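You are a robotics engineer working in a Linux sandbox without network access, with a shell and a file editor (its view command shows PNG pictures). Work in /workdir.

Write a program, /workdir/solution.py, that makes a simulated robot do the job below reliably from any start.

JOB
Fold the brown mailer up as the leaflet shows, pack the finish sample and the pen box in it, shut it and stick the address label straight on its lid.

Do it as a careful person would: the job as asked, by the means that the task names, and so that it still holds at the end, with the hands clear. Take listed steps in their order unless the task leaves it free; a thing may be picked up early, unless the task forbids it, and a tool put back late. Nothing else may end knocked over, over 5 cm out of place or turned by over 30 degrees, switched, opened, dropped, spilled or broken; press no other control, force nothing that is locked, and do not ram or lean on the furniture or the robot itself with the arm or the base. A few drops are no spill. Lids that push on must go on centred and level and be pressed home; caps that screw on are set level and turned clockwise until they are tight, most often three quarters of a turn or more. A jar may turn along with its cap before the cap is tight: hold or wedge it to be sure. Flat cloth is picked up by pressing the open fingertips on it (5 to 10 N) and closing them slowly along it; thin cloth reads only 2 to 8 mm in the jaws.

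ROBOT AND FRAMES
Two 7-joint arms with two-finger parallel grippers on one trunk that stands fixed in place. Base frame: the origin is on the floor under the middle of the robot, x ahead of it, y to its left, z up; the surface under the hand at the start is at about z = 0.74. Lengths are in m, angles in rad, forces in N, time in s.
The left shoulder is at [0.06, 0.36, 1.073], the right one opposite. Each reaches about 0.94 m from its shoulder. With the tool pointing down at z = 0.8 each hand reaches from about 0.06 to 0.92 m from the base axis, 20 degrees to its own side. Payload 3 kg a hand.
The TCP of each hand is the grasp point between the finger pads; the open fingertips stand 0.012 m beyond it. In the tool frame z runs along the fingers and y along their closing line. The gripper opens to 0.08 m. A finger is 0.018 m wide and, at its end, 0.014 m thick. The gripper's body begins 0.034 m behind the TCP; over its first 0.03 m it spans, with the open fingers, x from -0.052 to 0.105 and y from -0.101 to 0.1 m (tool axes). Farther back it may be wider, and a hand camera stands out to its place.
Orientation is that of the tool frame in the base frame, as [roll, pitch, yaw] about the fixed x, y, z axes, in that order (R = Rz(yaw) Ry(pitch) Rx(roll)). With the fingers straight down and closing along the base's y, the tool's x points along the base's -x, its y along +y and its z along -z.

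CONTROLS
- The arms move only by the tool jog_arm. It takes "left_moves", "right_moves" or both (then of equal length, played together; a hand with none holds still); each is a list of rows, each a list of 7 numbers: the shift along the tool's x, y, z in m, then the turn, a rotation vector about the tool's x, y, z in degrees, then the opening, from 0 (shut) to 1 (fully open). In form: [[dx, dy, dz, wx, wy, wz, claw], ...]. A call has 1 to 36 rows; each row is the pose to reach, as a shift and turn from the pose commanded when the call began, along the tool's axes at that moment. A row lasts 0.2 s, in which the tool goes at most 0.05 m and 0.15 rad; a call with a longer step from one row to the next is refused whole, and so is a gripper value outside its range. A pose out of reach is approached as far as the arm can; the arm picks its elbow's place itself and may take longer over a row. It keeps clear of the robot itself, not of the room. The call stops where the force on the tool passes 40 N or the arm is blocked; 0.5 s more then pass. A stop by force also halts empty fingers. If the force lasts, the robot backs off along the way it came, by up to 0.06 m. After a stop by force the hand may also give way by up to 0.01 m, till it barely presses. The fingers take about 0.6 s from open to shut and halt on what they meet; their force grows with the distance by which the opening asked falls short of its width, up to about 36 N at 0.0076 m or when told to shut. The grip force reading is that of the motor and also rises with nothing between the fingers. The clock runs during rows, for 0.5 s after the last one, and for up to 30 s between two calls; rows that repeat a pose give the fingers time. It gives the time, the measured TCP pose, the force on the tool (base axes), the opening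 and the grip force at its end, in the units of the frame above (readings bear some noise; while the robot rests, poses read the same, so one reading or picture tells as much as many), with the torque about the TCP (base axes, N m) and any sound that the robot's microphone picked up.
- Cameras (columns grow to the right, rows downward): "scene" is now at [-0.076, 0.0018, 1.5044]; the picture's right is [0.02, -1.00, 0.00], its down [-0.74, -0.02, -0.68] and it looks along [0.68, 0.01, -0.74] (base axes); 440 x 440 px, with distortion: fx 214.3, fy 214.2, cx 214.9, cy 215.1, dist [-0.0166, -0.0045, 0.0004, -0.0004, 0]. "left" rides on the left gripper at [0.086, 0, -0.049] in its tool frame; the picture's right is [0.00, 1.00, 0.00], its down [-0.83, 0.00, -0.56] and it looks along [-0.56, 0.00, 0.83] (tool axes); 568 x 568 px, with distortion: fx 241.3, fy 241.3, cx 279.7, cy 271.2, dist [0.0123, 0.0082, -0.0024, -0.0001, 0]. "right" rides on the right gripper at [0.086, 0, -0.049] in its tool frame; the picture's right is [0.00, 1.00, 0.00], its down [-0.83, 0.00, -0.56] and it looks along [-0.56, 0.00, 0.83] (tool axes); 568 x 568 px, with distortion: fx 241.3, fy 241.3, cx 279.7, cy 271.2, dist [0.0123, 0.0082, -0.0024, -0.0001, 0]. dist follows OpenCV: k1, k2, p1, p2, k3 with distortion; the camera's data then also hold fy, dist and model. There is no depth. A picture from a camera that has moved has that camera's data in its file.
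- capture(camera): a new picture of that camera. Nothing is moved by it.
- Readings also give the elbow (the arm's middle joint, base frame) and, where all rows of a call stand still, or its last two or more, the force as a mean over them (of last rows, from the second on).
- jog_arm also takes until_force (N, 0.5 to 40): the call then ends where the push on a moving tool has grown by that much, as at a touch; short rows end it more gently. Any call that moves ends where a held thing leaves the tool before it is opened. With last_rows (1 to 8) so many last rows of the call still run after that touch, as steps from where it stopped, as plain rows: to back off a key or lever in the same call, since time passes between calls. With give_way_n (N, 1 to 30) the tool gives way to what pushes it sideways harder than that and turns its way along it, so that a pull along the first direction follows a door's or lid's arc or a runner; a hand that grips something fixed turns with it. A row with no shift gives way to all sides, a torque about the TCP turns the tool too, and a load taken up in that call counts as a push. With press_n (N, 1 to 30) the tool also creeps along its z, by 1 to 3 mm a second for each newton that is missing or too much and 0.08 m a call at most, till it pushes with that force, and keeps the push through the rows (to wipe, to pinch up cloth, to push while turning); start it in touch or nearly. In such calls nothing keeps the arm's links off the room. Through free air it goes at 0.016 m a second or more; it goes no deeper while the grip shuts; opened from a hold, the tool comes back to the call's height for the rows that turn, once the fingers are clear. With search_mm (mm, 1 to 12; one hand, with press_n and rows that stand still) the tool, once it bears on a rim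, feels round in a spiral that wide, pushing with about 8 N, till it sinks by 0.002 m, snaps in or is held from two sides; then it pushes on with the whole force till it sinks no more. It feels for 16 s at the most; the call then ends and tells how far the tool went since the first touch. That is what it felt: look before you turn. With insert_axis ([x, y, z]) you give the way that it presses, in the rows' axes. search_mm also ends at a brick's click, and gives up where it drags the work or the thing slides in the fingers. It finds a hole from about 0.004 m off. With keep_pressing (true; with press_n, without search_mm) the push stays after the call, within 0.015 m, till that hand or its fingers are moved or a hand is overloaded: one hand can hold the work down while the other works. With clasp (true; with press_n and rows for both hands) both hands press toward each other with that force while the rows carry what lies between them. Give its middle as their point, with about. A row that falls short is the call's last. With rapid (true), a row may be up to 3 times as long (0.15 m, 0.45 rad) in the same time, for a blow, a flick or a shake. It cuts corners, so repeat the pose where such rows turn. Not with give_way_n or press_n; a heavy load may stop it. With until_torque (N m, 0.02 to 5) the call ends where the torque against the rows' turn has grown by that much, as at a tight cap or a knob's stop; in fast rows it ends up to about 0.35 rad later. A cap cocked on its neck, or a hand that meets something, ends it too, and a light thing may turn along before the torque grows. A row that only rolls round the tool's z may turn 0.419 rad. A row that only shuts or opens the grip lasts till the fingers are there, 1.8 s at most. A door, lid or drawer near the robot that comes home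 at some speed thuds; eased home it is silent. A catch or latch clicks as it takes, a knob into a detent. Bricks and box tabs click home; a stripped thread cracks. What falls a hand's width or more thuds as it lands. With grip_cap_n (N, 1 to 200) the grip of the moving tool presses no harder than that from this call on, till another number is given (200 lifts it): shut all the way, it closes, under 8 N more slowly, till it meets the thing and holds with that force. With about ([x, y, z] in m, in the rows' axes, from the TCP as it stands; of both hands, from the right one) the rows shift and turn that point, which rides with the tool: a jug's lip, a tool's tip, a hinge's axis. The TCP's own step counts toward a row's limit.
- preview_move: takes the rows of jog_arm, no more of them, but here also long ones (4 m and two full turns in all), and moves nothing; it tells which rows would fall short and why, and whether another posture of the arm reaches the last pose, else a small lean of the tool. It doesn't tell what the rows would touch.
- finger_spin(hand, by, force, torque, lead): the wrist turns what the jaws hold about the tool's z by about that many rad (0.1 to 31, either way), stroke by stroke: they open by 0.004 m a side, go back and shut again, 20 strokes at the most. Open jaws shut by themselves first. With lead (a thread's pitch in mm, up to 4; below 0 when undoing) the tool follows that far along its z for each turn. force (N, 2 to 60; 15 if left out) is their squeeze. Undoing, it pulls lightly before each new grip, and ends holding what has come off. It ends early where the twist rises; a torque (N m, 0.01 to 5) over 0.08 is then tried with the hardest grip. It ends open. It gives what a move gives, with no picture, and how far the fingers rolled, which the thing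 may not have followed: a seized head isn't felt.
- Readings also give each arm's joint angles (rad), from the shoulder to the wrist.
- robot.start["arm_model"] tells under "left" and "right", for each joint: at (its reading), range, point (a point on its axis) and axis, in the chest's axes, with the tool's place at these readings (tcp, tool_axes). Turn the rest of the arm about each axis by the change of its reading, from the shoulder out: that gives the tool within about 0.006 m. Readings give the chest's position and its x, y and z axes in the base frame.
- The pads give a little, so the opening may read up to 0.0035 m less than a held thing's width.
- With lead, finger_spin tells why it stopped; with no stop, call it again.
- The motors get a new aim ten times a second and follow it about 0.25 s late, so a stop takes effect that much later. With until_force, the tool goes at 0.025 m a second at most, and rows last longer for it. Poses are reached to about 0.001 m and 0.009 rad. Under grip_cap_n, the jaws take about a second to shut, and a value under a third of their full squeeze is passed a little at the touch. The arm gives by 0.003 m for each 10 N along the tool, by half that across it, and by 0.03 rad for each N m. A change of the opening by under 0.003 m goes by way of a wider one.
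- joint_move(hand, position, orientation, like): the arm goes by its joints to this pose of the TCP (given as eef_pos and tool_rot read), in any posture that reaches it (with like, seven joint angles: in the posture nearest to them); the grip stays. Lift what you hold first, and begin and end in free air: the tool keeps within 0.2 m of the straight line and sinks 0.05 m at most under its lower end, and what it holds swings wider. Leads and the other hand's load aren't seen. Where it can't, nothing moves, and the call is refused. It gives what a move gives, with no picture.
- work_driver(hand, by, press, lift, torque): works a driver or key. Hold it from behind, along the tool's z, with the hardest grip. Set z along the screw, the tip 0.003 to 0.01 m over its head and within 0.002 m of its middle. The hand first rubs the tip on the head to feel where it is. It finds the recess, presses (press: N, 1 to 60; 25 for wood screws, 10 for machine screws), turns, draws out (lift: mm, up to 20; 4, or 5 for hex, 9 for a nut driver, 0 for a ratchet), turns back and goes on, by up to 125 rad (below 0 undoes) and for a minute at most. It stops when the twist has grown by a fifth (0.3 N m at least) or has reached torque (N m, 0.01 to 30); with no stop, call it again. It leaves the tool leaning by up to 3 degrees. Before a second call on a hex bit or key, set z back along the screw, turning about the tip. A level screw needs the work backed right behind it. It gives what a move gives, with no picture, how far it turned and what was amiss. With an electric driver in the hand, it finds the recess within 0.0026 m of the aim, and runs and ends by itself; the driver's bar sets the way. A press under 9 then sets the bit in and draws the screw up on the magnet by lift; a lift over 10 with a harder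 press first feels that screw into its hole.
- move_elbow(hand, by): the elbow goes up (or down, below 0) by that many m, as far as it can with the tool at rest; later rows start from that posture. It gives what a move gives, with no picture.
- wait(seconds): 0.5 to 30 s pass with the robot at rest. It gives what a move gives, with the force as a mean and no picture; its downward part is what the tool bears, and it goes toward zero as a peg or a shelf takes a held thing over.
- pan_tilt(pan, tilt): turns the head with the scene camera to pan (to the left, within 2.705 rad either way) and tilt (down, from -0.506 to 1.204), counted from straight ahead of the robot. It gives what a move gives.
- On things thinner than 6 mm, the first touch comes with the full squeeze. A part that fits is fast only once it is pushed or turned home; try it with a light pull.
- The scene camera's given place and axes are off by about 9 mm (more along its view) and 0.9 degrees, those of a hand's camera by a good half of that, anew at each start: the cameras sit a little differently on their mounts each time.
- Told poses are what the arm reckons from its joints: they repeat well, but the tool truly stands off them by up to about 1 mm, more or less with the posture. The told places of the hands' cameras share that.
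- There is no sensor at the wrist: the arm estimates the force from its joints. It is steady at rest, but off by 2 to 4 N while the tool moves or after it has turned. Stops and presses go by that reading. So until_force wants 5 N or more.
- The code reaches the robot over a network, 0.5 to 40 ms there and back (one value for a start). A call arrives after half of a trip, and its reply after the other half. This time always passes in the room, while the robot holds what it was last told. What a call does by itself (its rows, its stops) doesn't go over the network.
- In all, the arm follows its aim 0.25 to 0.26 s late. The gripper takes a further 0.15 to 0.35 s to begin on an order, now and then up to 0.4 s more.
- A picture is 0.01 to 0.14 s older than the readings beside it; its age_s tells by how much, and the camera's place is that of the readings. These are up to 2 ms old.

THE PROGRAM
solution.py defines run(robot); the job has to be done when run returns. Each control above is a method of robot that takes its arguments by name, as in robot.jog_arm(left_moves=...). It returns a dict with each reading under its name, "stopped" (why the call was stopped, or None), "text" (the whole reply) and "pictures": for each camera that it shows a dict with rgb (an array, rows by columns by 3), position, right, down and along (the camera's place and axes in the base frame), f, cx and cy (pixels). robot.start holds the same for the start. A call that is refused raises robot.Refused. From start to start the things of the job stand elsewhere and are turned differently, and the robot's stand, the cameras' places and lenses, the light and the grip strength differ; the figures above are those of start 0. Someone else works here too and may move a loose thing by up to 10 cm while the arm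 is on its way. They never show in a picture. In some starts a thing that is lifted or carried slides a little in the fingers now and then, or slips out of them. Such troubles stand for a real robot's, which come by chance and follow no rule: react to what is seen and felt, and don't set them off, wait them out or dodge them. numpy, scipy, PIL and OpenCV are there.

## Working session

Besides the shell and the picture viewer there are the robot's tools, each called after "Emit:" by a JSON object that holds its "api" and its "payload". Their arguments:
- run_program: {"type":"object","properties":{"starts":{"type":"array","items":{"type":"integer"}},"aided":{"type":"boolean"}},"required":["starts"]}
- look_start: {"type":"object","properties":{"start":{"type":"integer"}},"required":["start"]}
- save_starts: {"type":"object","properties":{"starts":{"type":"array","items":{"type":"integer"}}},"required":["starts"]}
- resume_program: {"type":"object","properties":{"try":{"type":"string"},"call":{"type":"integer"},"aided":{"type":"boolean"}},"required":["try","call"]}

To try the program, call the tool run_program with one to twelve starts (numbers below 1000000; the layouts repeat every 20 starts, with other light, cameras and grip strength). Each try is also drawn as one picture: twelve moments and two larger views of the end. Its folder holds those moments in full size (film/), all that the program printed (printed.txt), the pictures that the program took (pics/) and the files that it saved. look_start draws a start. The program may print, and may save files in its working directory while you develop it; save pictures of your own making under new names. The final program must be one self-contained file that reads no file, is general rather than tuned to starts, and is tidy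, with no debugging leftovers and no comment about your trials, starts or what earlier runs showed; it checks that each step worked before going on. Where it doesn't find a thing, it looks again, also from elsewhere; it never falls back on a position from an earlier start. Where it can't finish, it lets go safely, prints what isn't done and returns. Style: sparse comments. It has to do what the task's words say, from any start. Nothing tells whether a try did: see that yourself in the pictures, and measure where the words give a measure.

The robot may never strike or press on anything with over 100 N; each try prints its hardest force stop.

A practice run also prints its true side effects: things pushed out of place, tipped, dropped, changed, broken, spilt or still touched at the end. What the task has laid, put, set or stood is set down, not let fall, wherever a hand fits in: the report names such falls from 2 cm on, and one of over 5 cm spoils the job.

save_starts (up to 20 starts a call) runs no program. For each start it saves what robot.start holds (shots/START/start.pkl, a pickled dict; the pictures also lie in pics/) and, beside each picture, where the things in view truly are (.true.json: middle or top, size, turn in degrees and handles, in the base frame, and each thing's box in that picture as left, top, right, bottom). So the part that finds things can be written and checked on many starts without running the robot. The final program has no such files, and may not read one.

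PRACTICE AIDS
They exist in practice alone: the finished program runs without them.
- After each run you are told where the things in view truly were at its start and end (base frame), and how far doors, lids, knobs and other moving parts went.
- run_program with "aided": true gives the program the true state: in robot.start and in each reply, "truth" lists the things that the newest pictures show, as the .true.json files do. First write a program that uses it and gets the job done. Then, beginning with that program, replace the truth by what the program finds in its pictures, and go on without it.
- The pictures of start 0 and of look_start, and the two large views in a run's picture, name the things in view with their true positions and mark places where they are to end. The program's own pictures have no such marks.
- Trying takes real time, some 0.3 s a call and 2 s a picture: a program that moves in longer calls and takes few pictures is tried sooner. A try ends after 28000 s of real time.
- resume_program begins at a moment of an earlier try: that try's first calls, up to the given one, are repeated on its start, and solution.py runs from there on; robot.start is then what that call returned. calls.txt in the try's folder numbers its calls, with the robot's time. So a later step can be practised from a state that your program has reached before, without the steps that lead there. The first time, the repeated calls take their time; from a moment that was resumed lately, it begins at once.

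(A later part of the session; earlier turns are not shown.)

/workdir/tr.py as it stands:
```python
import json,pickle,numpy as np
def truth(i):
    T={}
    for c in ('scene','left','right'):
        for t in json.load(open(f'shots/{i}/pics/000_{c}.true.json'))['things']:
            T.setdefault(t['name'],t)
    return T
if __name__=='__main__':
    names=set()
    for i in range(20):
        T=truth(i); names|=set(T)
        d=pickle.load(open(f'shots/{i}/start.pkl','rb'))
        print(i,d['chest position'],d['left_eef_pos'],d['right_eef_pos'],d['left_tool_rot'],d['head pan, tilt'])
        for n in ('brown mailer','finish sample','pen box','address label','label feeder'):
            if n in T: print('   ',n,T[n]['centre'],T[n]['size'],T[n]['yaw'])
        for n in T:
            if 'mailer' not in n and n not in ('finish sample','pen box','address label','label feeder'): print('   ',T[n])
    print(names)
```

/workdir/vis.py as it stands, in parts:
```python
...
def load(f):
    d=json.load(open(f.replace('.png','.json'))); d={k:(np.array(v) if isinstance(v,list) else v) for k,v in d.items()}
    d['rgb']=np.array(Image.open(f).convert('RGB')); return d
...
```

```bash
cd /workdir && cat dev/vision.py; cat v1.py; cat vis.py
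```

```text
def rect(x0, x1, y0, y1):
    return [(x0, y0), (x1, y0), (x1, y1), (x0, y1)]


def whole(half):
    return half + [(-x, y) for x, y in half[::-1]]


def prism(outline, low, high):
    return np.array([[(x, y, z) for x, y in outline] for z in (low, high)], float)


# The blank, x to the right and y toward the lid: each panel's parent, a point of its crease, and its outline.
EAR = [(80, 54), (123, 54), (127, 57), (127, 93), (102, 107.5), (80, 109)]
WING = [(72, 114), (79, 114.5), (92.5, 121.3), (105, 132.4), (115, 145.4), (122, 158), (122, 186.6), (72, 204.5)]
PANELS = {
    'base': (None, None, rect(-83.2, 83.2, -51.5, 51.5)),
    'front': ('base', (0, -51.5), whole([(80, -51.5), (80, -110), (11, -110), (9, -104), (4, -100)])),
    'back': ('base', (0, 51.5), rect(-80, 80, 51.5, 110.7)),
    'lid': ('back', (0, 110.7), rect(-72, 72, 110.7, 210.2)),
    'flap': ('lid', (0, 210.2), whole([(67.5, 210.2), (67.5, 244), (62, 257), (49, 263.4)])),
    **{name + SIDE[side]: (parent.format(SIDE[side]), (side * crease, 0), [(side * x, y) for x, y in outline])
       for side in SIDE for name, parent, crease, outline in (
           ('front ear', 'front', 80, [(x, -y) for x, y in EAR]),
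           ('back ear', 'back', 80, EAR),
           ('wing', 'lid', 72, WING),
           ('outer', 'base', 83.2, rect(83.2, 142.3, -53, 53)),
           ('ridge', 'outer{}', 142.3, rect(142.3, 149.1, -49, 49)),
           ('inner', 'ridge{}', 149.1, [(149.1, -49), (206, -46), (206, 46), (149.1, 49)]))}}


def mailer(folds):
    """The panels as prisms, their creases bent by the given angles."""
    places, prisms = {None: (np.eye(3), np.zeros(3))}, []
    for name, (parent, crease, outline) in PANELS.items():
        R, t = places[parent]
        if folds.get(name):
            pivot, axis = np.array([*crease, 1.5]), np.sign([crease[1], -crease[0], 0])
            bend = Rot.from_rotvec(axis * folds[name], degrees=True).as_matrix()
            R, t = R @ bend, t + R @ (pivot - bend @ pivot)
        places[name] = R, t
        prisms.append(prism(outline, 0, 3) @ R.T + t)
    return prisms


class View:
    """A picture with its camera.

    `mount` corrects the camera: shift, turn, focal length (%) and how far colours bleed (pixels); `grey` its colour cast.
    """

    def __init__(self, picture, mount, grey, hands=()):
        self.picture, self.mount, self.hands = picture, mount, hands
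        self.eye = np.array(picture['position']) * 1000 - [0, 0, TABLE]
        self.axes = Rot.from_matrix([picture[k] for k in ('right', 'down', 'along')]).as_matrix()
        self.K = np.array([[picture['f'], 0, picture['cx']], [0, picture.get('fy', picture['f']), picture['cy']], [0, 0, 1]])
        rgb = cv2.undistort(np.asarray(picture['rgb'], np.float32), self.K, np.array(picture.get('dist', np.zeros(5)), float))
        self.valid = cv2.erode(np.uint8(rgb.max(2) > 0), np.ones((5, 5), np.uint8), borderValue=0)
        self.rgb = cv2.GaussianBlur(rgb, (0, 0), 0.6) / np.float32(grey)
        red, green, blue = cv2.split(self.rgb)
        warmth = (red - blue) / (red + blue + 12)
        self.card, self.paper = np.clip((warmth - 0.08) / 0.2, 0, 1), np.clip(warmth / 0.04, 0, 2)
        self.teal = np.clip(((green - red) / (green + red + 12) - 0.02) / 0.1, 0, 1)
        self.light = cv2.morphologyEx(3 * np.log(red + 12), cv2.MORPH_CLOSE, np.ones((5, 5), np.uint8))

    def project(self, points):
        """Pixels, and the mm that a pixel spans there."""
        q = ((points - self.eye) @ self.axes.T - self.mount[:3]) @ Rot.from_rotvec(self.mount[3:6], degrees=True).as_matrix().T
        depth = np.maximum(q[..., 2] * (1 - self.mount[6] / 100), 5)
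        return q[..., :2] / depth[..., None] * np.diag(self.K)[:2] + self.K[:2, 2], depth / self.K[0, 0]

    def paint(self, solids, zoom=1):
        mask = np.zeros(np.multiply(self.card.shape, zoom), np.uint8)
        for solid in solids:
            pixels, scale = self.project(solid.reshape(-1, 3))
            if scale.max() > 0.05:
                corners = np.round(((np.clip(pixels, -9999, 9999) + 0.5) * zoom - 0.5) * 8).astype(np.int32)
                cv2.fillConvexPoly(mask, cv2.convexHull(corners), 1, shift=3)
        return mask

    def clear(self):
        return cv2.erode(self.valid * (1 - self.paint(self.hands)), np.ones((7, 7), np.uint8))

    def at(self, image, points):
        """The image's values at these points; nan where they are out of view or behind a hand."""
        pixels = self.project(points)[0]
        values = probe(image, pixels)
        values[probe(self.clear(), pixels) == 0] = np.nan
        return values

    def edges(self, image, prisms, reach):
        """Pairs points of the prisms' silhouette with where `image` falls off, within `reach` mm of them.

        Returns the points (as weights of the corners), their outward normals and the pixels found (nan for none).
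        """
        corners, weights, tangents = np.concatenate([p.reshape(-1, 3) for p in prisms]), [], []
        unit, first = np.eye(len(corners)), 0
        for n in (p.shape[1] for p in prisms):
            for i in range(n):
                for a, b in np.add([(i, (i + 1) % n), (n + i, n + (i + 1) % n), (i, n + i)], first):
                    length = np.linalg.norm(corners[b] - corners[a])
                    for s in np.arange(3, length - 2.9, 4):
                        tangents.append((unit[b] - unit[a]) / length)
                        weights.append(unit[a] + s * tangents[-1])
            first += 2 * n
        weights, tangents = np.array(weights + weights), np.concatenate([tangents, np.negative(tangents)])
        pixels, scale = self.project(weights @ corners)
        normals = (self.project((weights + tangents) @ corners)[0] - pixels)[:, ::-1] * [1, -1]
        stretch = np.linalg.norm(normals, axis=1) + 1e-9
        normals /= stretch[:, None]
        solid = probe(self.paint(prisms, 3), (pixels[:, None] + normals[:, None] * np.c_[[-2, 0.6, 2, 4]] + 0.5) * 3 - 0.5)
        keep = (solid == [1, 0, 0, 0]).all(1) & (scale > 0.15) & (stretch * scale > 0.35)
        keep &= probe(self.clear(), pixels[:, None])[:, 0] > 0
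        weights, pixels, normals, scale = weights[keep], pixels[keep], normals[keep], scale[keep]
        if not keep.any():
            return weights, normals, pixels
        span, offsets = np.clip(reach / scale, 2.5, 40)[:, None], np.arange(-44, 44.1, 0.5)
        profile = probe(image, pixels[:, None] + normals[:, None] * offsets[:, None], cv2.BORDER_REPLICATE)
        fall = np.pad(profile[:, :-8] - profile[:, 8:], ((0, 0), (4, 4)))
        best = (fall * np.clip(1 - (offsets / span / 1.3) ** 2, 0, 1)).argmax(1)
        slope = np.clip(-np.gradient(profile, axis=1), 1e-6, None) ** 2 * (np.abs(offsets - offsets[best, None]) < 3.1)
        shift = (slope * offsets).sum(1) / slope.sum(1)
        shift[(fall[np.arange(len(best)), best] < 0.35) | (np.abs(shift) > span[:, 0])] = np.nan
        return weights, normals, pixels + normals * shift[:, None]


def probe(image, pixels, border=cv2.BORDER_CONSTANT):
    return cv2.remap(image, np.clip(pixels, -9999, 9999).astype(np.float32), None, cv2.INTER_LINEAR, borderMode=border)


def fit(scene, colour, guess, spread, reaches=(16, 10, 6, 4, 3)):
    """Adjusts x till the prisms in scene(x), a list of (view, prisms), lie on the edges of that colour.

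    Returns x, its uncertainty, and the share of the visible silhouette that was found.
    """
    def misses(x):
        out = []
        for (view, prisms), (weights, normals, found) in zip(scene(x), pairs):
            if len(weights):
                pixels, scale = view.project(weights @ np.concatenate([p.reshape(-1, 3) for p in prisms]))
                out.append((((pixels - found) * normals).sum(1) + view.mount[7]) * scale / np.hypot(0.7, 0.4 * scale))
        return np.concatenate(out + [[np.nan]])

    guess, spread = np.array(guess, float), np.array(spread, float)
    x = guess.copy()
    for reach in reaches:
        pairs = [view.edges(getattr(view, colour), prisms, reach) for view, prisms in scene(x)]
        miss = misses(x)
        seen = np.isfinite(miss)
        J = np.array([(misses(x + 0.05 * e) - miss)[seen] / 0.05 for e in np.eye(len(x))]).T
        step = np.zeros(len(x))
        for width in np.linspace(reach / 2, max(1.0, reach / 5), 6):
            weight = 0.1 / (1 + ((miss[seen] + J @ step) / width) ** 2)
            doubt = np.linalg.inv(J.T * weight @ J + np.diag(spread ** -2.0))
            step = -doubt @ (J.T * weight @ miss[seen] + (x - guess) / spread ** 2)
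        x += step
    return x, np.sqrt(np.diag(doubt)), np.mean(np.abs(misses(x)) < 2.2)


def grid(x0, x1, y0, y1, z, step=3):
    return np.mgrid[x0:x1:step, y0:y1:step, z:z + 1][..., 0].transpose(1, 2, 0).astype(float)


def search(view, places, layers):
    """Where on a grid of places, and how turned, each layer's outlines stand out best in its image; and how much."""
    size = int(max(np.linalg.norm(o, axis=1).max() for _, outlines in layers for o in outlines) / 3) + 6
    plans = [view.at(image, places) for image, _ in layers]
    known, plans, best = np.float32(np.isfinite(plans[0])), np.nan_to_num(plans), (0.0, None)

    def mean(plan, mask):
        total, share = (cv2.filter2D(image, -1, mask / mask.sum(), borderType=cv2.BORDER_CONSTANT) for image in (plan, known))
        return total / np.where(share > 0.6, share, np.nan)

    for yaw in range(-180, 180, 6):
        match = np.inf
        for plan, (_, outlines) in zip(plans, layers):
            inside = np.zeros((2 * size + 1, 2 * size + 1), np.float32)
            for outline in outlines:
                corners = (np.array(outline) @ [cs(yaw), cs(yaw + 90)] / 3 + size)[:, ::-1]
                cv2.fillPoly(inside, [np.round(corners * 8).astype(np.int32)], 1, shift=3)
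            around = cv2.dilate(inside, cv2.getStructuringElement(cv2.MORPH_ELLIPSE, (7, 7))) - inside
            contrast = np.clip(np.nan_to_num(mean(plan, inside) - mean(plan, around)), 1e-3, None)
            match = 1 / (1 / match + 1 / (len(layers) * contrast))
        if match.max() > best[0]:
            best = match.max(), Frame(*places.reshape(-1, 3)[match.argmax(), :2], yaw)
    return best


BLANK = [outline for _, _, outline in PANELS.values()]
SAMPLE = rect(-45, 45, -27, 27)
PEN_BODY, PEN_BAND = rect(-38, 55, -13, 13), rect(-54, -39, -12, 12)
LABEL = rect(-30, 30, -40, 40)


def spot(view, name, places):
    return search(view, places, {
        'mailer': [(view.card, BLANK)],
        'finish sample': [(view.teal, [SAMPLE])],
        'pen box': [(view.light, [PEN_BODY]), (view.teal, [PEN_BAND])],
        'address label': [(view.light / 4, [LABEL])]}[name])


def border(views, colour, near, far):
    """The line across the table where that colour sets in: a frame on it, y pointing away, and its ends along x."""
    places = grid(int(near), int(far), -400, 500, 0, 1)[:, ::5]
    plans = [view.at(getattr(view, colour), places) for view in views]
    rise = np.float32(sum(np.clip(np.nan_to_num(plan[6:] - plan[:-6]), -2, 2) for plan in plans))
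    rise, best = cv2.GaussianBlur(rise, (3, 7), 0), (0.0, None, None)
    for turn in np.arange(-12, 12, 0.1):
        rows = np.arange(len(rise))[:, None] - np.tan(np.radians(turn)) * places[0, :, 1]
        lines = probe(rise, np.dstack(np.broadcast_arrays(np.arange(rise.shape[1]), rows)))
        row = lines.sum(1).argmax()
        if lines[row].sum() > best[0]:
            best = lines[row].sum(), Frame(places[row + 3, 0, 0], 0, turn - 90), -places[0, lines[row] > 0.4, 1]
    _, line, along = best
    return (line, along.min(), along.max()) if line and len(along) > 30 else None
import pickle,time,sys
from tr import truth
exec(open('dev/base.py').read()+open('dev/vision.py').read())
def tblank(T):
    m=T['brown mailer']; yaw=m['yaw']
    if 'brown mailer tuck flap' in T: d=np.array(T['brown mailer tuck flap']['pivot'])-m['centre']; yaw=np.degrees(np.arctan2(d[1],d[0]))-90
    return Frame(m['centre'][0]*1000,m['centre'][1]*1000,yaw)
def balanced(p,F=None):
    v=View(p,np.zeros(8),np.ones(3)); P=grid(370,660,-500,500,0,6); t=v.at(v.rgb,P)
    if F: t[np.linalg.norm(P-F.point([0,45,0]),axis=2)<240]=np.nan
    t=t.reshape(-1,3); g=np.nanmedian(t/t.mean(1,keepdims=True),0)
    return View(p,np.zeros(8),g if np.isfinite(g).all() else np.ones(3))
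def tf(t): return Frame(t['centre'][0]*1000,t['centre'][1]*1000,t['yaw'])
if __name__=='__main__':
  flat=mailer({})
  for i in range(20):
    S=pickle.load(open(f'shots/{i}/start.pkl','rb')); TT=truth(i); T=tblank(TT); t0=time.time()
    v=balanced(S['pictures']['scene']); sc,F=spot(v,'mailer',grid(100,940,-600,600,3)); s=f'{i:2d} {sc:.2f}'
    x0=np.r_[v.axes@(T.o-F.o),np.zeros(5)]
    def scn(x): v.mount=x; return [(v,[T.point(p) for p in flat])]
    x,sd,q=fit(scn,'card',x0,[8,8,16,.8,.8,.8,.3,.3],(24,16,12,10)); v.mount=x; s+=f' q{q:.2f}'
    sc,F=spot(v,'address label',grid(300,860,-700,0,75)); t=tf(TT['address label']); s+=f' | {sc:.2f} {F.o[0]-t.o[0]:3.0f} {F.o[1]-t.o[1]:3.0f} {wrap(F.yaw-t.yaw,180):3.0f}'
    E,a,b=border([v],'light',165,460); s+=f' | edge {E.o[0]:.0f} {E.yaw:.1f}'; vs=[v]
    for h in HANDS:
        w=balanced(S['pictures'][h],T)
        def sc(x): w.mount=x; return [(w,[T.point(p) for p in flat])]
        w.mount=fit(sc,'card',np.zeros(8),[4,4,8,.5,.5,.5,.3,.5])[0]; vs.append(w)
    P=Arms.measured(type('a',(),{'r':S}),h); s+=' cam %s %s'%(P.R.inv().apply(w.eye-P.p).round(),P.R.inv().apply(w.axes[2]).round(2))+' f%.0f'%w.K[0,0]+str(w.card.shape)
    for u in(vs[:1],vs):
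        r=border(u,'paper',E.o[0]+350,E.o[0]+600); s+=' | %.0f %.0f %.0f %.0f'%(r[0].o[0],r[0].yaw,*r[1:]) if r else ' | none'
    if 'leaflet' in TT: s+=f" leaf {TT['leaflet']['centre'][:2]} {TT['leaflet']['yaw']}"
    print(s)
import json,numpy as np,cv2
from PIL import Image
def load(f):
    d=json.load(open(f.replace('.png','.json'))); d={k:(np.array(v) if isinstance(v,list) else v) for k,v in d.items()}
    d['rgb']=np.array(Image.open(f).convert('RGB')); return d
def project(c,P):
    P=np.asarray(P,float); q=(P-c['position'])@np.array([c['right'],c['down'],c['along']]).T
    z=np.maximum(q[...,2],1e-4); x=q[...,0]/z; y=q[...,1]/z
    k1,k2,p1,p2,k3=c['dist']; r=np.minimum(x*x+y*y,4); s=1+k1*r+k2*r*r+k3*r**3
    return np.stack([c['f']*(x*s+2*p1*x*y+p2*(r+2*x*x))+c['cx'],c['fy']*(y*s+p1*(r+2*y*y)+2*p2*x*y)+c['cy']],-1)
def rect(c,o,ex,ey,xr,yr,s,grid=10):
    X,Y=np.meshgrid(np.arange(xr[0],xr[1],1/s),np.arange(yr[1],yr[0],-1/s))
    P=np.array(o)+X[...,None]*np.array(ex)/1000+Y[...,None]*np.array(ey)/1000
    uv=project(c,P).astype(np.float32); im=cv2.remap(c['rgb'],uv[...,0],uv[...,1],cv2.INTER_CUBIC)
    if grid:
        o=im.copy()
        for x in range(xr[0],xr[1]):
            if x%grid==0:
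                u=int((x-xr[0])*s); o[:,u]=(255,0,0) if x%(5*grid)==0 else (0,0,255)
                if x%(2*grid)==0: cv2.putText(im,str(x),(u-10,12),0,0.4,(255,255,0))
        for y in range(yr[0]+1,yr[1]):
            if y%grid==0:
                v=int((yr[1]-y)*s); o[v]=(255,0,0) if y%(5*grid)==0 else (0,0,255)
                if y%(2*grid)==0: cv2.putText(im,str(y),(0,v+4),0,0.4,(255,255,0))
        im=cv2.addWeighted(im,0.75,o,0.25,0)
    return im
```

```bash
cd /workdir && cat fake.py tr.py t5.py mont.py; python t5.py; ls runs | tail -12; ls runs/062_*/pics | head -50
```

```text
"""offline kinematic check: python fake.py x y yaw  (uses solution.py's dry(robot,F))"""
import sys
from kin import *
G={}; exec(open('solution.py').read(),G); Pose=G['Pose']; HANDS=G['HANDS']
class MF:
    def __init__(s,F,z=0): s.R=F.R; s.o=F.o/1000+[0,0,.74+z/1000]; s.yaw=F.yaw
class Fake:
    class Refused(Exception): pass
    def __init__(s,q=None):
        s.q={h:(ARM[h].at.copy() if q is None else np.array(q[h])) for h in HANDS}; s.P={}; s.t=0; s.rows=[]; s.ang={}; s.extra={}; s.shots=[]
        for h in HANDS:
            t,R,_,_=ARM[h].fk(s.q[h]); s.P[h]=Pose(t,Rot.from_matrix(R),0.08)
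        s.start={**S,**s.read()}
    def read(s):
        r={'stopped':None,'time':s.t,'text':'','pictures':{c:None for c in('left','right','scene')}}
        for h in HANDS: r.update({h+'_eef_pos':s.P[h].p,h+'_tool_rot':s.P[h].R.as_euler('xyz'),h+'_finger_gap':max(s.P[h].g,0.003),h+'_ft_force':[0,0,0],h+'_joint angles':s.q[h]})
        return r
    def jog_arm(s,**k):
        M={h:k[h+'_moves'] for h in HANDS if h+'_moves' in k}; P0=dict(s.P)
        for i in range(len(next(iter(M.values())))):
            err={}
            for h,m in M.items():
                r=m[i]; P=Pose(P0[h].p+P0[h].R.apply(r[:3]),P0[h].R*Rot.from_rotvec(r[3:6],degrees=True),r[6]*.08)
                s.q[h],err[h]=ARM[h].ik(P.p,P.R.as_matrix(),s.q[h]); s.P[h]=P
            s.rows.append((dict(s.P),dict(s.q),err)); s.t+=0.2
        s.t+=0.5; return s.read()
    def joint_move(s,hand,position,orientation,like=None):
        h=hand; R=Rot.from_euler('xyz',orientation); q0=s.q[h]; q,e=ARM[h].ik(np.array(position),R.as_matrix(),q0 if like is None else np.array(like),it=100)
        for t in np.linspace(0,1,15):
            s.q[h]=q0+t*(q-q0); p,Q,_,_=ARM[h].fk(s.q[h]); s.P[h]=Pose(p,Rot.from_matrix(Q),s.P[h].g); s.rows.append((dict(s.P,jm=1),dict(s.q),{h:e}))
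        s.t+=3; return s.read()
    def wait(s,seconds): s.t+=seconds; return s.read()
    def capture(s,camera): return s.read()
def chainof(n): return [] if n is None else [n]+chainof(PAN[n][0])
def show(A,tag,F=None,cam=None,**ang):
    s=A.robot; moved={n for n,a in ang.items() if a!=s.ang.get(n,0)}; s.ang.update(ang); W={}; lim={}
    if F is not None and getattr(s,'F',None) is not None and F is not s.F or 'Z' in moved: moved.add('B')
    s.F=F=F or s.F
    for i,(P,q,err) in enumerate(s.rows):
        T=scene(MF(F,s.ang.get('Z',0)),s.ang,{h:P[h] for h in HANDS},q,s.extra)
        for (a,b),d in gaps(T,0.006).items():
            if 'tip' in a and (b=='table' or b in PAN) and (d>-2.0 or b in moved or b in('table','B') or not any(s.ang.get(n,0) for n in chainof(b))): continue
            if b in PAN and i<len(s.rows)-1 and moved&set(chainof(b)): continue
            if d<W.get((a,b),(99,))[0]: W[a,b]=(d,i)
        for h in err:
            m=np.minimum(q[h]-ARM[h].rng[:,0],ARM[h].rng[:,1]-q[h]); j=m.argmin()
            if err[h]>1e-3: lim[h]='%s UNREACH j%d %.3f@%d'%(h,j+1,err[h],i)
            elif m[j]<0.08 and h not in lim: lim[h]='%s near j%d'%(h,j+1)
            if abs(q[h][5])<0.15 and 'jm' not in P: lim[h+'s']='%s SING'%h
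    if W or lim or '-v' in sys.argv: print(f'{tag} t={s.t:.0f} n={len(s.rows)}',*lim.values(),*[f'{a}/{b}={d:.0f}@{i}' for (a,b),(d,i) in sorted(W.items(),key=lambda k:k[1])[:6]],*([s.q[h].round(2) for h in HANDS] if '-q' in sys.argv else []))
    if s.rows: s.shots.append((str(tag),T,F))
    s.rows=[]
G['show']=show
if __name__!='__main__': raise SystemExit
x,y,yaw=map(float,sys.argv[1:4]); R=Fake(); G['dry'](R,G['Frame'](x,y,yaw)); print('total',round(R.t))
if '-d' in sys.argv:
    want=sys.argv[sys.argv.index('-d')+1].split(','); ims=[]
    for tag,T,F in R.shots:
        if tag in want:
            c=F.point([0,0,70])/1000+[0,0,.74]; im=np.vstack([draw(T,c,F.yaw-90,15,800,360),draw(T,c,F.yaw,10,800,360),draw(T,c,F.yaw-90,88,800,360)]); cv2.putText(im,tag,(3,14),0,0.5,(0,0,0)); ims.append(im)
    cv2.imwrite('pics/a.png',np.hstack(ims)[...,::-1])
import json,pickle,numpy as np
def truth(i):
    T={}
    for c in ('scene','left','right'):
        for t in json.load(open(f'shots/{i}/pics/000_{c}.true.json'))['things']:
            T.setdefault(t['name'],t)
    return T
if __name__=='__main__':
    names=set()
    for i in range(20):
        T=truth(i); names|=set(T)
        d=pickle.load(open(f'shots/{i}/start.pkl','rb'))
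        print(i,d['chest position'],d['left_eef_pos'],d['right_eef_pos'],d['left_tool_rot'],d['head pan, tilt'])
        for n in ('brown mailer','finish sample','pen box','address label','label feeder'):
            if n in T: print('   ',n,T[n]['centre'],T[n]['size'],T[n]['yaw'])
        for n in T:
            if 'mailer' not in n and n not in ('finish sample','pen box','address label','label feeder'): print('   ',T[n])
    print(names)
from tr import *
for i in range(20):
    T=truth(i); d=pickle.load(open(f'shots/{i}/start.pkl','rb'))
    s='%2d '%i
    for n in ('brown mailer','finish sample','pen box','label feeder'):
        t=T.get(n); s+=' %s(%4.0f %4.0f %4.0f)'%(n[:3],t['centre'][0]*1e3,t['centre'][1]*1e3,t['yaw']) if t else ' -'
    for n,t in T.items():
        if 'mailer' not in n and n not in ('finish sample','pen box','address label','label feeder'): s+=' %s(%4.0f %4.0f %4.0f)'%(n[:9],t['centre'][0]*1e3,t['centre'][1]*1e3,t['yaw'])
    print(s)
T=truth(0)
for n in ('brown mailer','brown mailer right inner wall','brown mailer tuck flap','brown mailer right lid wing','brown mailer right back ear','brown mailer lid','address label','label feeder','pen box'): print(T[n])
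import sys,glob
from PIL import Image,ImageDraw
def mont(f,cols=3,size=568,out='pics/a.png'):
    rows=(len(f)+cols-1)//cols
    W=Image.new('RGB',(size*cols,size*rows))
    for i,x in enumerate(f):
        im=Image.open(x)
        if 'scene' not in x and '/pics/' in x: im=im.rotate(180)
        im=im.resize((size,size),Image.LANCZOS); ImageDraw.Draw(im).text((4,4),x.split('/')[-1],fill=(255,255,0))
        W.paste(im,((i%cols)*size,(i//cols)*size))
    W.save(out)
if __name__=='__main__':
    f=sorted(glob.glob(f'runs/{sys.argv[1]}*/pics/*.png')); f=[x for x in f if '/000_' not in x]
    print(len(f))
    if len(sys.argv)>2: f=eval('f[%s]'%sys.argv[2])
    mont(f,int(sys.argv[3]) if len(sys.argv)>3 else 3,int(sys.argv[4]) if len(sys.argv)>4 else 568, sys.argv[5] if len(sys.argv)>5 else 'pics/a.png')
 0  bro( 529   32 -169) fin( 499  256 -172) pen( 533  404  164) lab( 715 -322 -107)
 1  bro( 505  -67  -94) fin( 551  230  -93) pen( 737  150   17) lab( 635 -341  -58)
 2  bro( 436 -181 -116) fin( 485  192  -87) pen( 600  127 -115) lab( 465 -505  -90)
 3  bro( 578   47   73) fin( 655  292  -96) pen( 418  286 -141) lab( 479 -305  -84)
 4  bro( 389   91  -73) fin( 409  392 -152) pen( 626  314   13) -
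 5  bro( 467    5 -131) fin( 711  247 -138) pen( 493  294  133) - leaflet( 800  -98  -91)
 6  bro( 382 -158  -93) fin( 531  253  -62) pen( 521   59 -102) lab( 604 -446  -55) leaflet( 778  -68  -88)
 7  bro( 432 -128 -109) fin( 466  269  -96) pen( 683  149  141) lab( 647 -373 -118)
 8  bro( 437  114  -88) fin( 316  323 -167) pen( 512  422    5) -
 9  bro( 397   90 -114) fin( 615  373  -55) pen( 607  212  121) -
10  bro( 440  -15 -151) fin( 387  272   35) pen( 570  247   92) lab( 509 -445  -63) leaflet( 808 -100  -90)
11  bro( 557   35  114) fin( 468  354  -18) pen( 670  307   99) lab( 422 -276  -82) leaflet( 858  -82  -87)
12  bro( 501  -41 -118) fin( 344  233 -120) pen( 528  238  122) lab( 583 -338  -56)
13  bro( 499  -42   70) fin( 448  384  -58) pen( 436  179  136) lab( 576 -336 -120) leaflet( 825  -91  -91)
14  bro( 419   40  -69) fin( 464  452  156) pen( 580  296  154) lab( 515 -249  -70)
15  bro( 503    1   60) fin( 521  348   60) pen( 739   63  -72) lab( 541 -354  -97)
16  bro( 455  114  -66) fin( 369  372   56) pen( 522  359 -124) - leaflet( 815    8  -94)
17  bro( 432  -67 -110) fin( 648  194 -149) pen( 446  314 -149) lab( 499 -375  -75)
18  bro( 514   48 -153) fin( 417  247   64) pen( 627  404  110) lab( 509 -307  -78)
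19  bro( 569 -123   18) fin( 577  190  -26) pen( 731  111 -107) lab( 639 -391  -67) leaflet( 881   -7  -91)
{'name': 'brown mailer', 'centre': [0.529, 0.032, 0.741], 'size': [0.166, 0.103, 0.003], 'yaw': -169.0, 'tilt': 0, 'foot_top_z': [0.74, 0.743], 'box': [193, 216, 221, 248]}
058_start16
059_start16
060_start16
061_start16
062_start16
063_start16
064_start16
065_start16
066_start16
067_start16
068_start16
069_start16
093_scene.json
093_scene.pngTraceback (most recent call last):
  File "/workdir/t5.py", line 11, in <module>
    for n in ('brown mailer','brown mailer right inner wall','brown mailer tuck flap','brown mailer right lid wing','brown mailer right back ear','brown mailer lid','address label','label feeder','pen box'): print(T[n])
                                                                                                                                                                                                                      ~^^^
KeyError: 'brown mailer right inner wall'
```

View /workdir/start0/pics/000_scene.png

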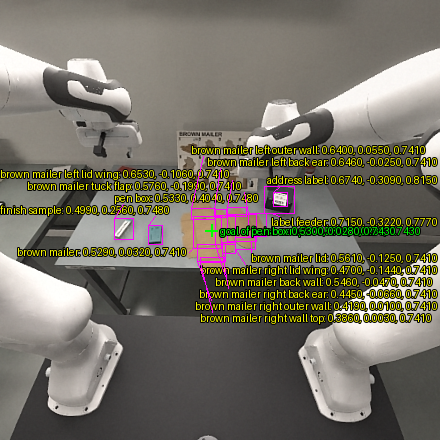

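```bash
cd /workdir && cp -r dev old/dev_070 && python - <<'E'
import pickle
S=pickle.load(open('shots/3/start.pkl','rb'))
print([k for k in S]); print({k:(v if k!='rgb' else v.shape) for k,v in S['pictures']['left'].items()})
from tr import truth
for i in (0,3,7):
    T=truth(i); print(T['finish sample'],T['pen box'],T['address label'])
E
python - <<'E'
from PIL import Image
import json,sys
sys.path.insert(0,'/workdir')
ims=[]
for i in range(20):
    for c in('left','right'):
        for t in json.load(open(f'/workdir/shots/{i}/pics/000_{c}.true.json'))['things']:
            if t['name'] in('finish sample','pen box','address label'):
                l,tp,r,b=t['box']
                if min(l,tp)>3 and max(r,b)<560 and max(r-l,b-tp)>66:
                    cx,cy=(l+r)//2,(tp+b)//2
                    ims.append(Image.open(f'/workdir/shots/{i}/pics/000_{c}.png').crop((cx-60,cy-60,cx+60,cy+60)).resize((240,240),Image.BICUBIC))
print(len(ims)); W=Image.new('RGB',(1440,720))
for k,im in enumerate(ims[:18]): W.paste(im,(k%6*240,k//6*240))
W.save('/workdir/pics/a.png')
E
```

```text
['stopped', 'text', 'time', 'left_eef_pos', 'left_tool_rot', 'left_ft_force', 'left_wrist_torque', 'left_finger_gap', 'left_finger_force', 'left_joint angles', 'left_elbow', 'right_eef_pos', 'right_tool_rot', 'right_ft_force', 'right_wrist_torque', 'right_finger_gap', 'right_finger_force', 'right_joint angles', 'right_elbow', 'chest position', 'chest axes', 'head pan, tilt', 'pictures', 'arm_model']
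{'position': array([0.3799, 0.2485, 1.1203]), 'right': array([3.e-04, 1.e+00, 8.e-04]), 'down': array([ 8.268e-01, -8.000e-04,  5.626e-01]), 'along': array([ 5.626e-01,  5.000e-04, -8.268e-01]), 'f': 241.3, 'cx': 279.7, 'cy': 271.2, 'fy': 241.3, 'dist': array([ 0.0123,  0.0082, -0.0024, -0.0001,  0.    ]), 'model': 'radial', 'age_s': 0.03, 'rgb': (568, 568, 3)}
{'name': 'finish sample', 'centre': [0.499, 0.256, 0.748], 'size': [0.09, 0.054, 0.017], 'yaw': -172.0, 'tilt': 0, 'foot_top_z': [0.74, 0.757], 'box': [148, 225, 162, 244]} {'name': 'pen box', 'centre': [0.533, 0.404, 0.748], 'size': [0.11, 0.026, 0.017], 'yaw': 164.0, 'tilt': 0, 'foot_top_z': [0.74, 0.757], 'box': [114, 218, 133, 239]} {'name': 'address label', 'centre': [0.674, -0.309, 0.815], 'size': [0.06, 0.08, 0.0], 'yaw': -107.0, 'tilt': 0, 'foot_top_z': [0.815, 0.816], 'box': [273, 192, 287, 206]}
{'name': 'finish sample', 'centre': [0.655, 0.292, 0.748], 'size': [0.09, 0.054, 0.017], 'yaw': -96.0, 'tilt': 0, 'foot_top_z': [0.74, 0.757], 'box': [145, 180, 168, 192]} {'name': 'pen box', 'centre': [0.418, 0.286, 0.748], 'size': [0.11, 0.026, 0.017], 'yaw': -141.0, 'tilt': 0, 'foot_top_z': [0.74, 0.757], 'box': [138, 217, 157, 240]} {'name': 'address label', 'centre': [0.437, -0.31, 0.815], 'size': [0.06, 0.08, 0.0], 'yaw': -84.0, 'tilt': 0, 'foot_top_z': [0.815, 0.816], 'box': [291, 209, 311, 226]}
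{'name': 'finish sample', 'centre': [0.466, 0.269, 0.748], 'size': [0.09, 0.054, 0.017], 'yaw': -96.0, 'tilt': 0, 'foot_top_z': [0.74, 0.757], 'box': [130, 218, 153, 229]} {'name': 'pen box', 'centre': [0.683, 0.149, 0.748], 'size': [0.11, 0.026, 0.017], 'yaw': 141.0, 'tilt': 0, 'foot_top_z': [0.74, 0.757], 'box': [161, 179, 179, 195]} {'name': 'address label', 'centre': [0.609, -0.352, 0.815], 'size': [0.06, 0.08, 0.0], 'yaw': -118.0, 'tilt': 0, 'foot_top_z': [0.815, 0.816], 'box': [264, 175, 280, 189]}Traceback (most recent call last):
  File "<stdin>", line 9, in <module>
KeyError: 'box'
```

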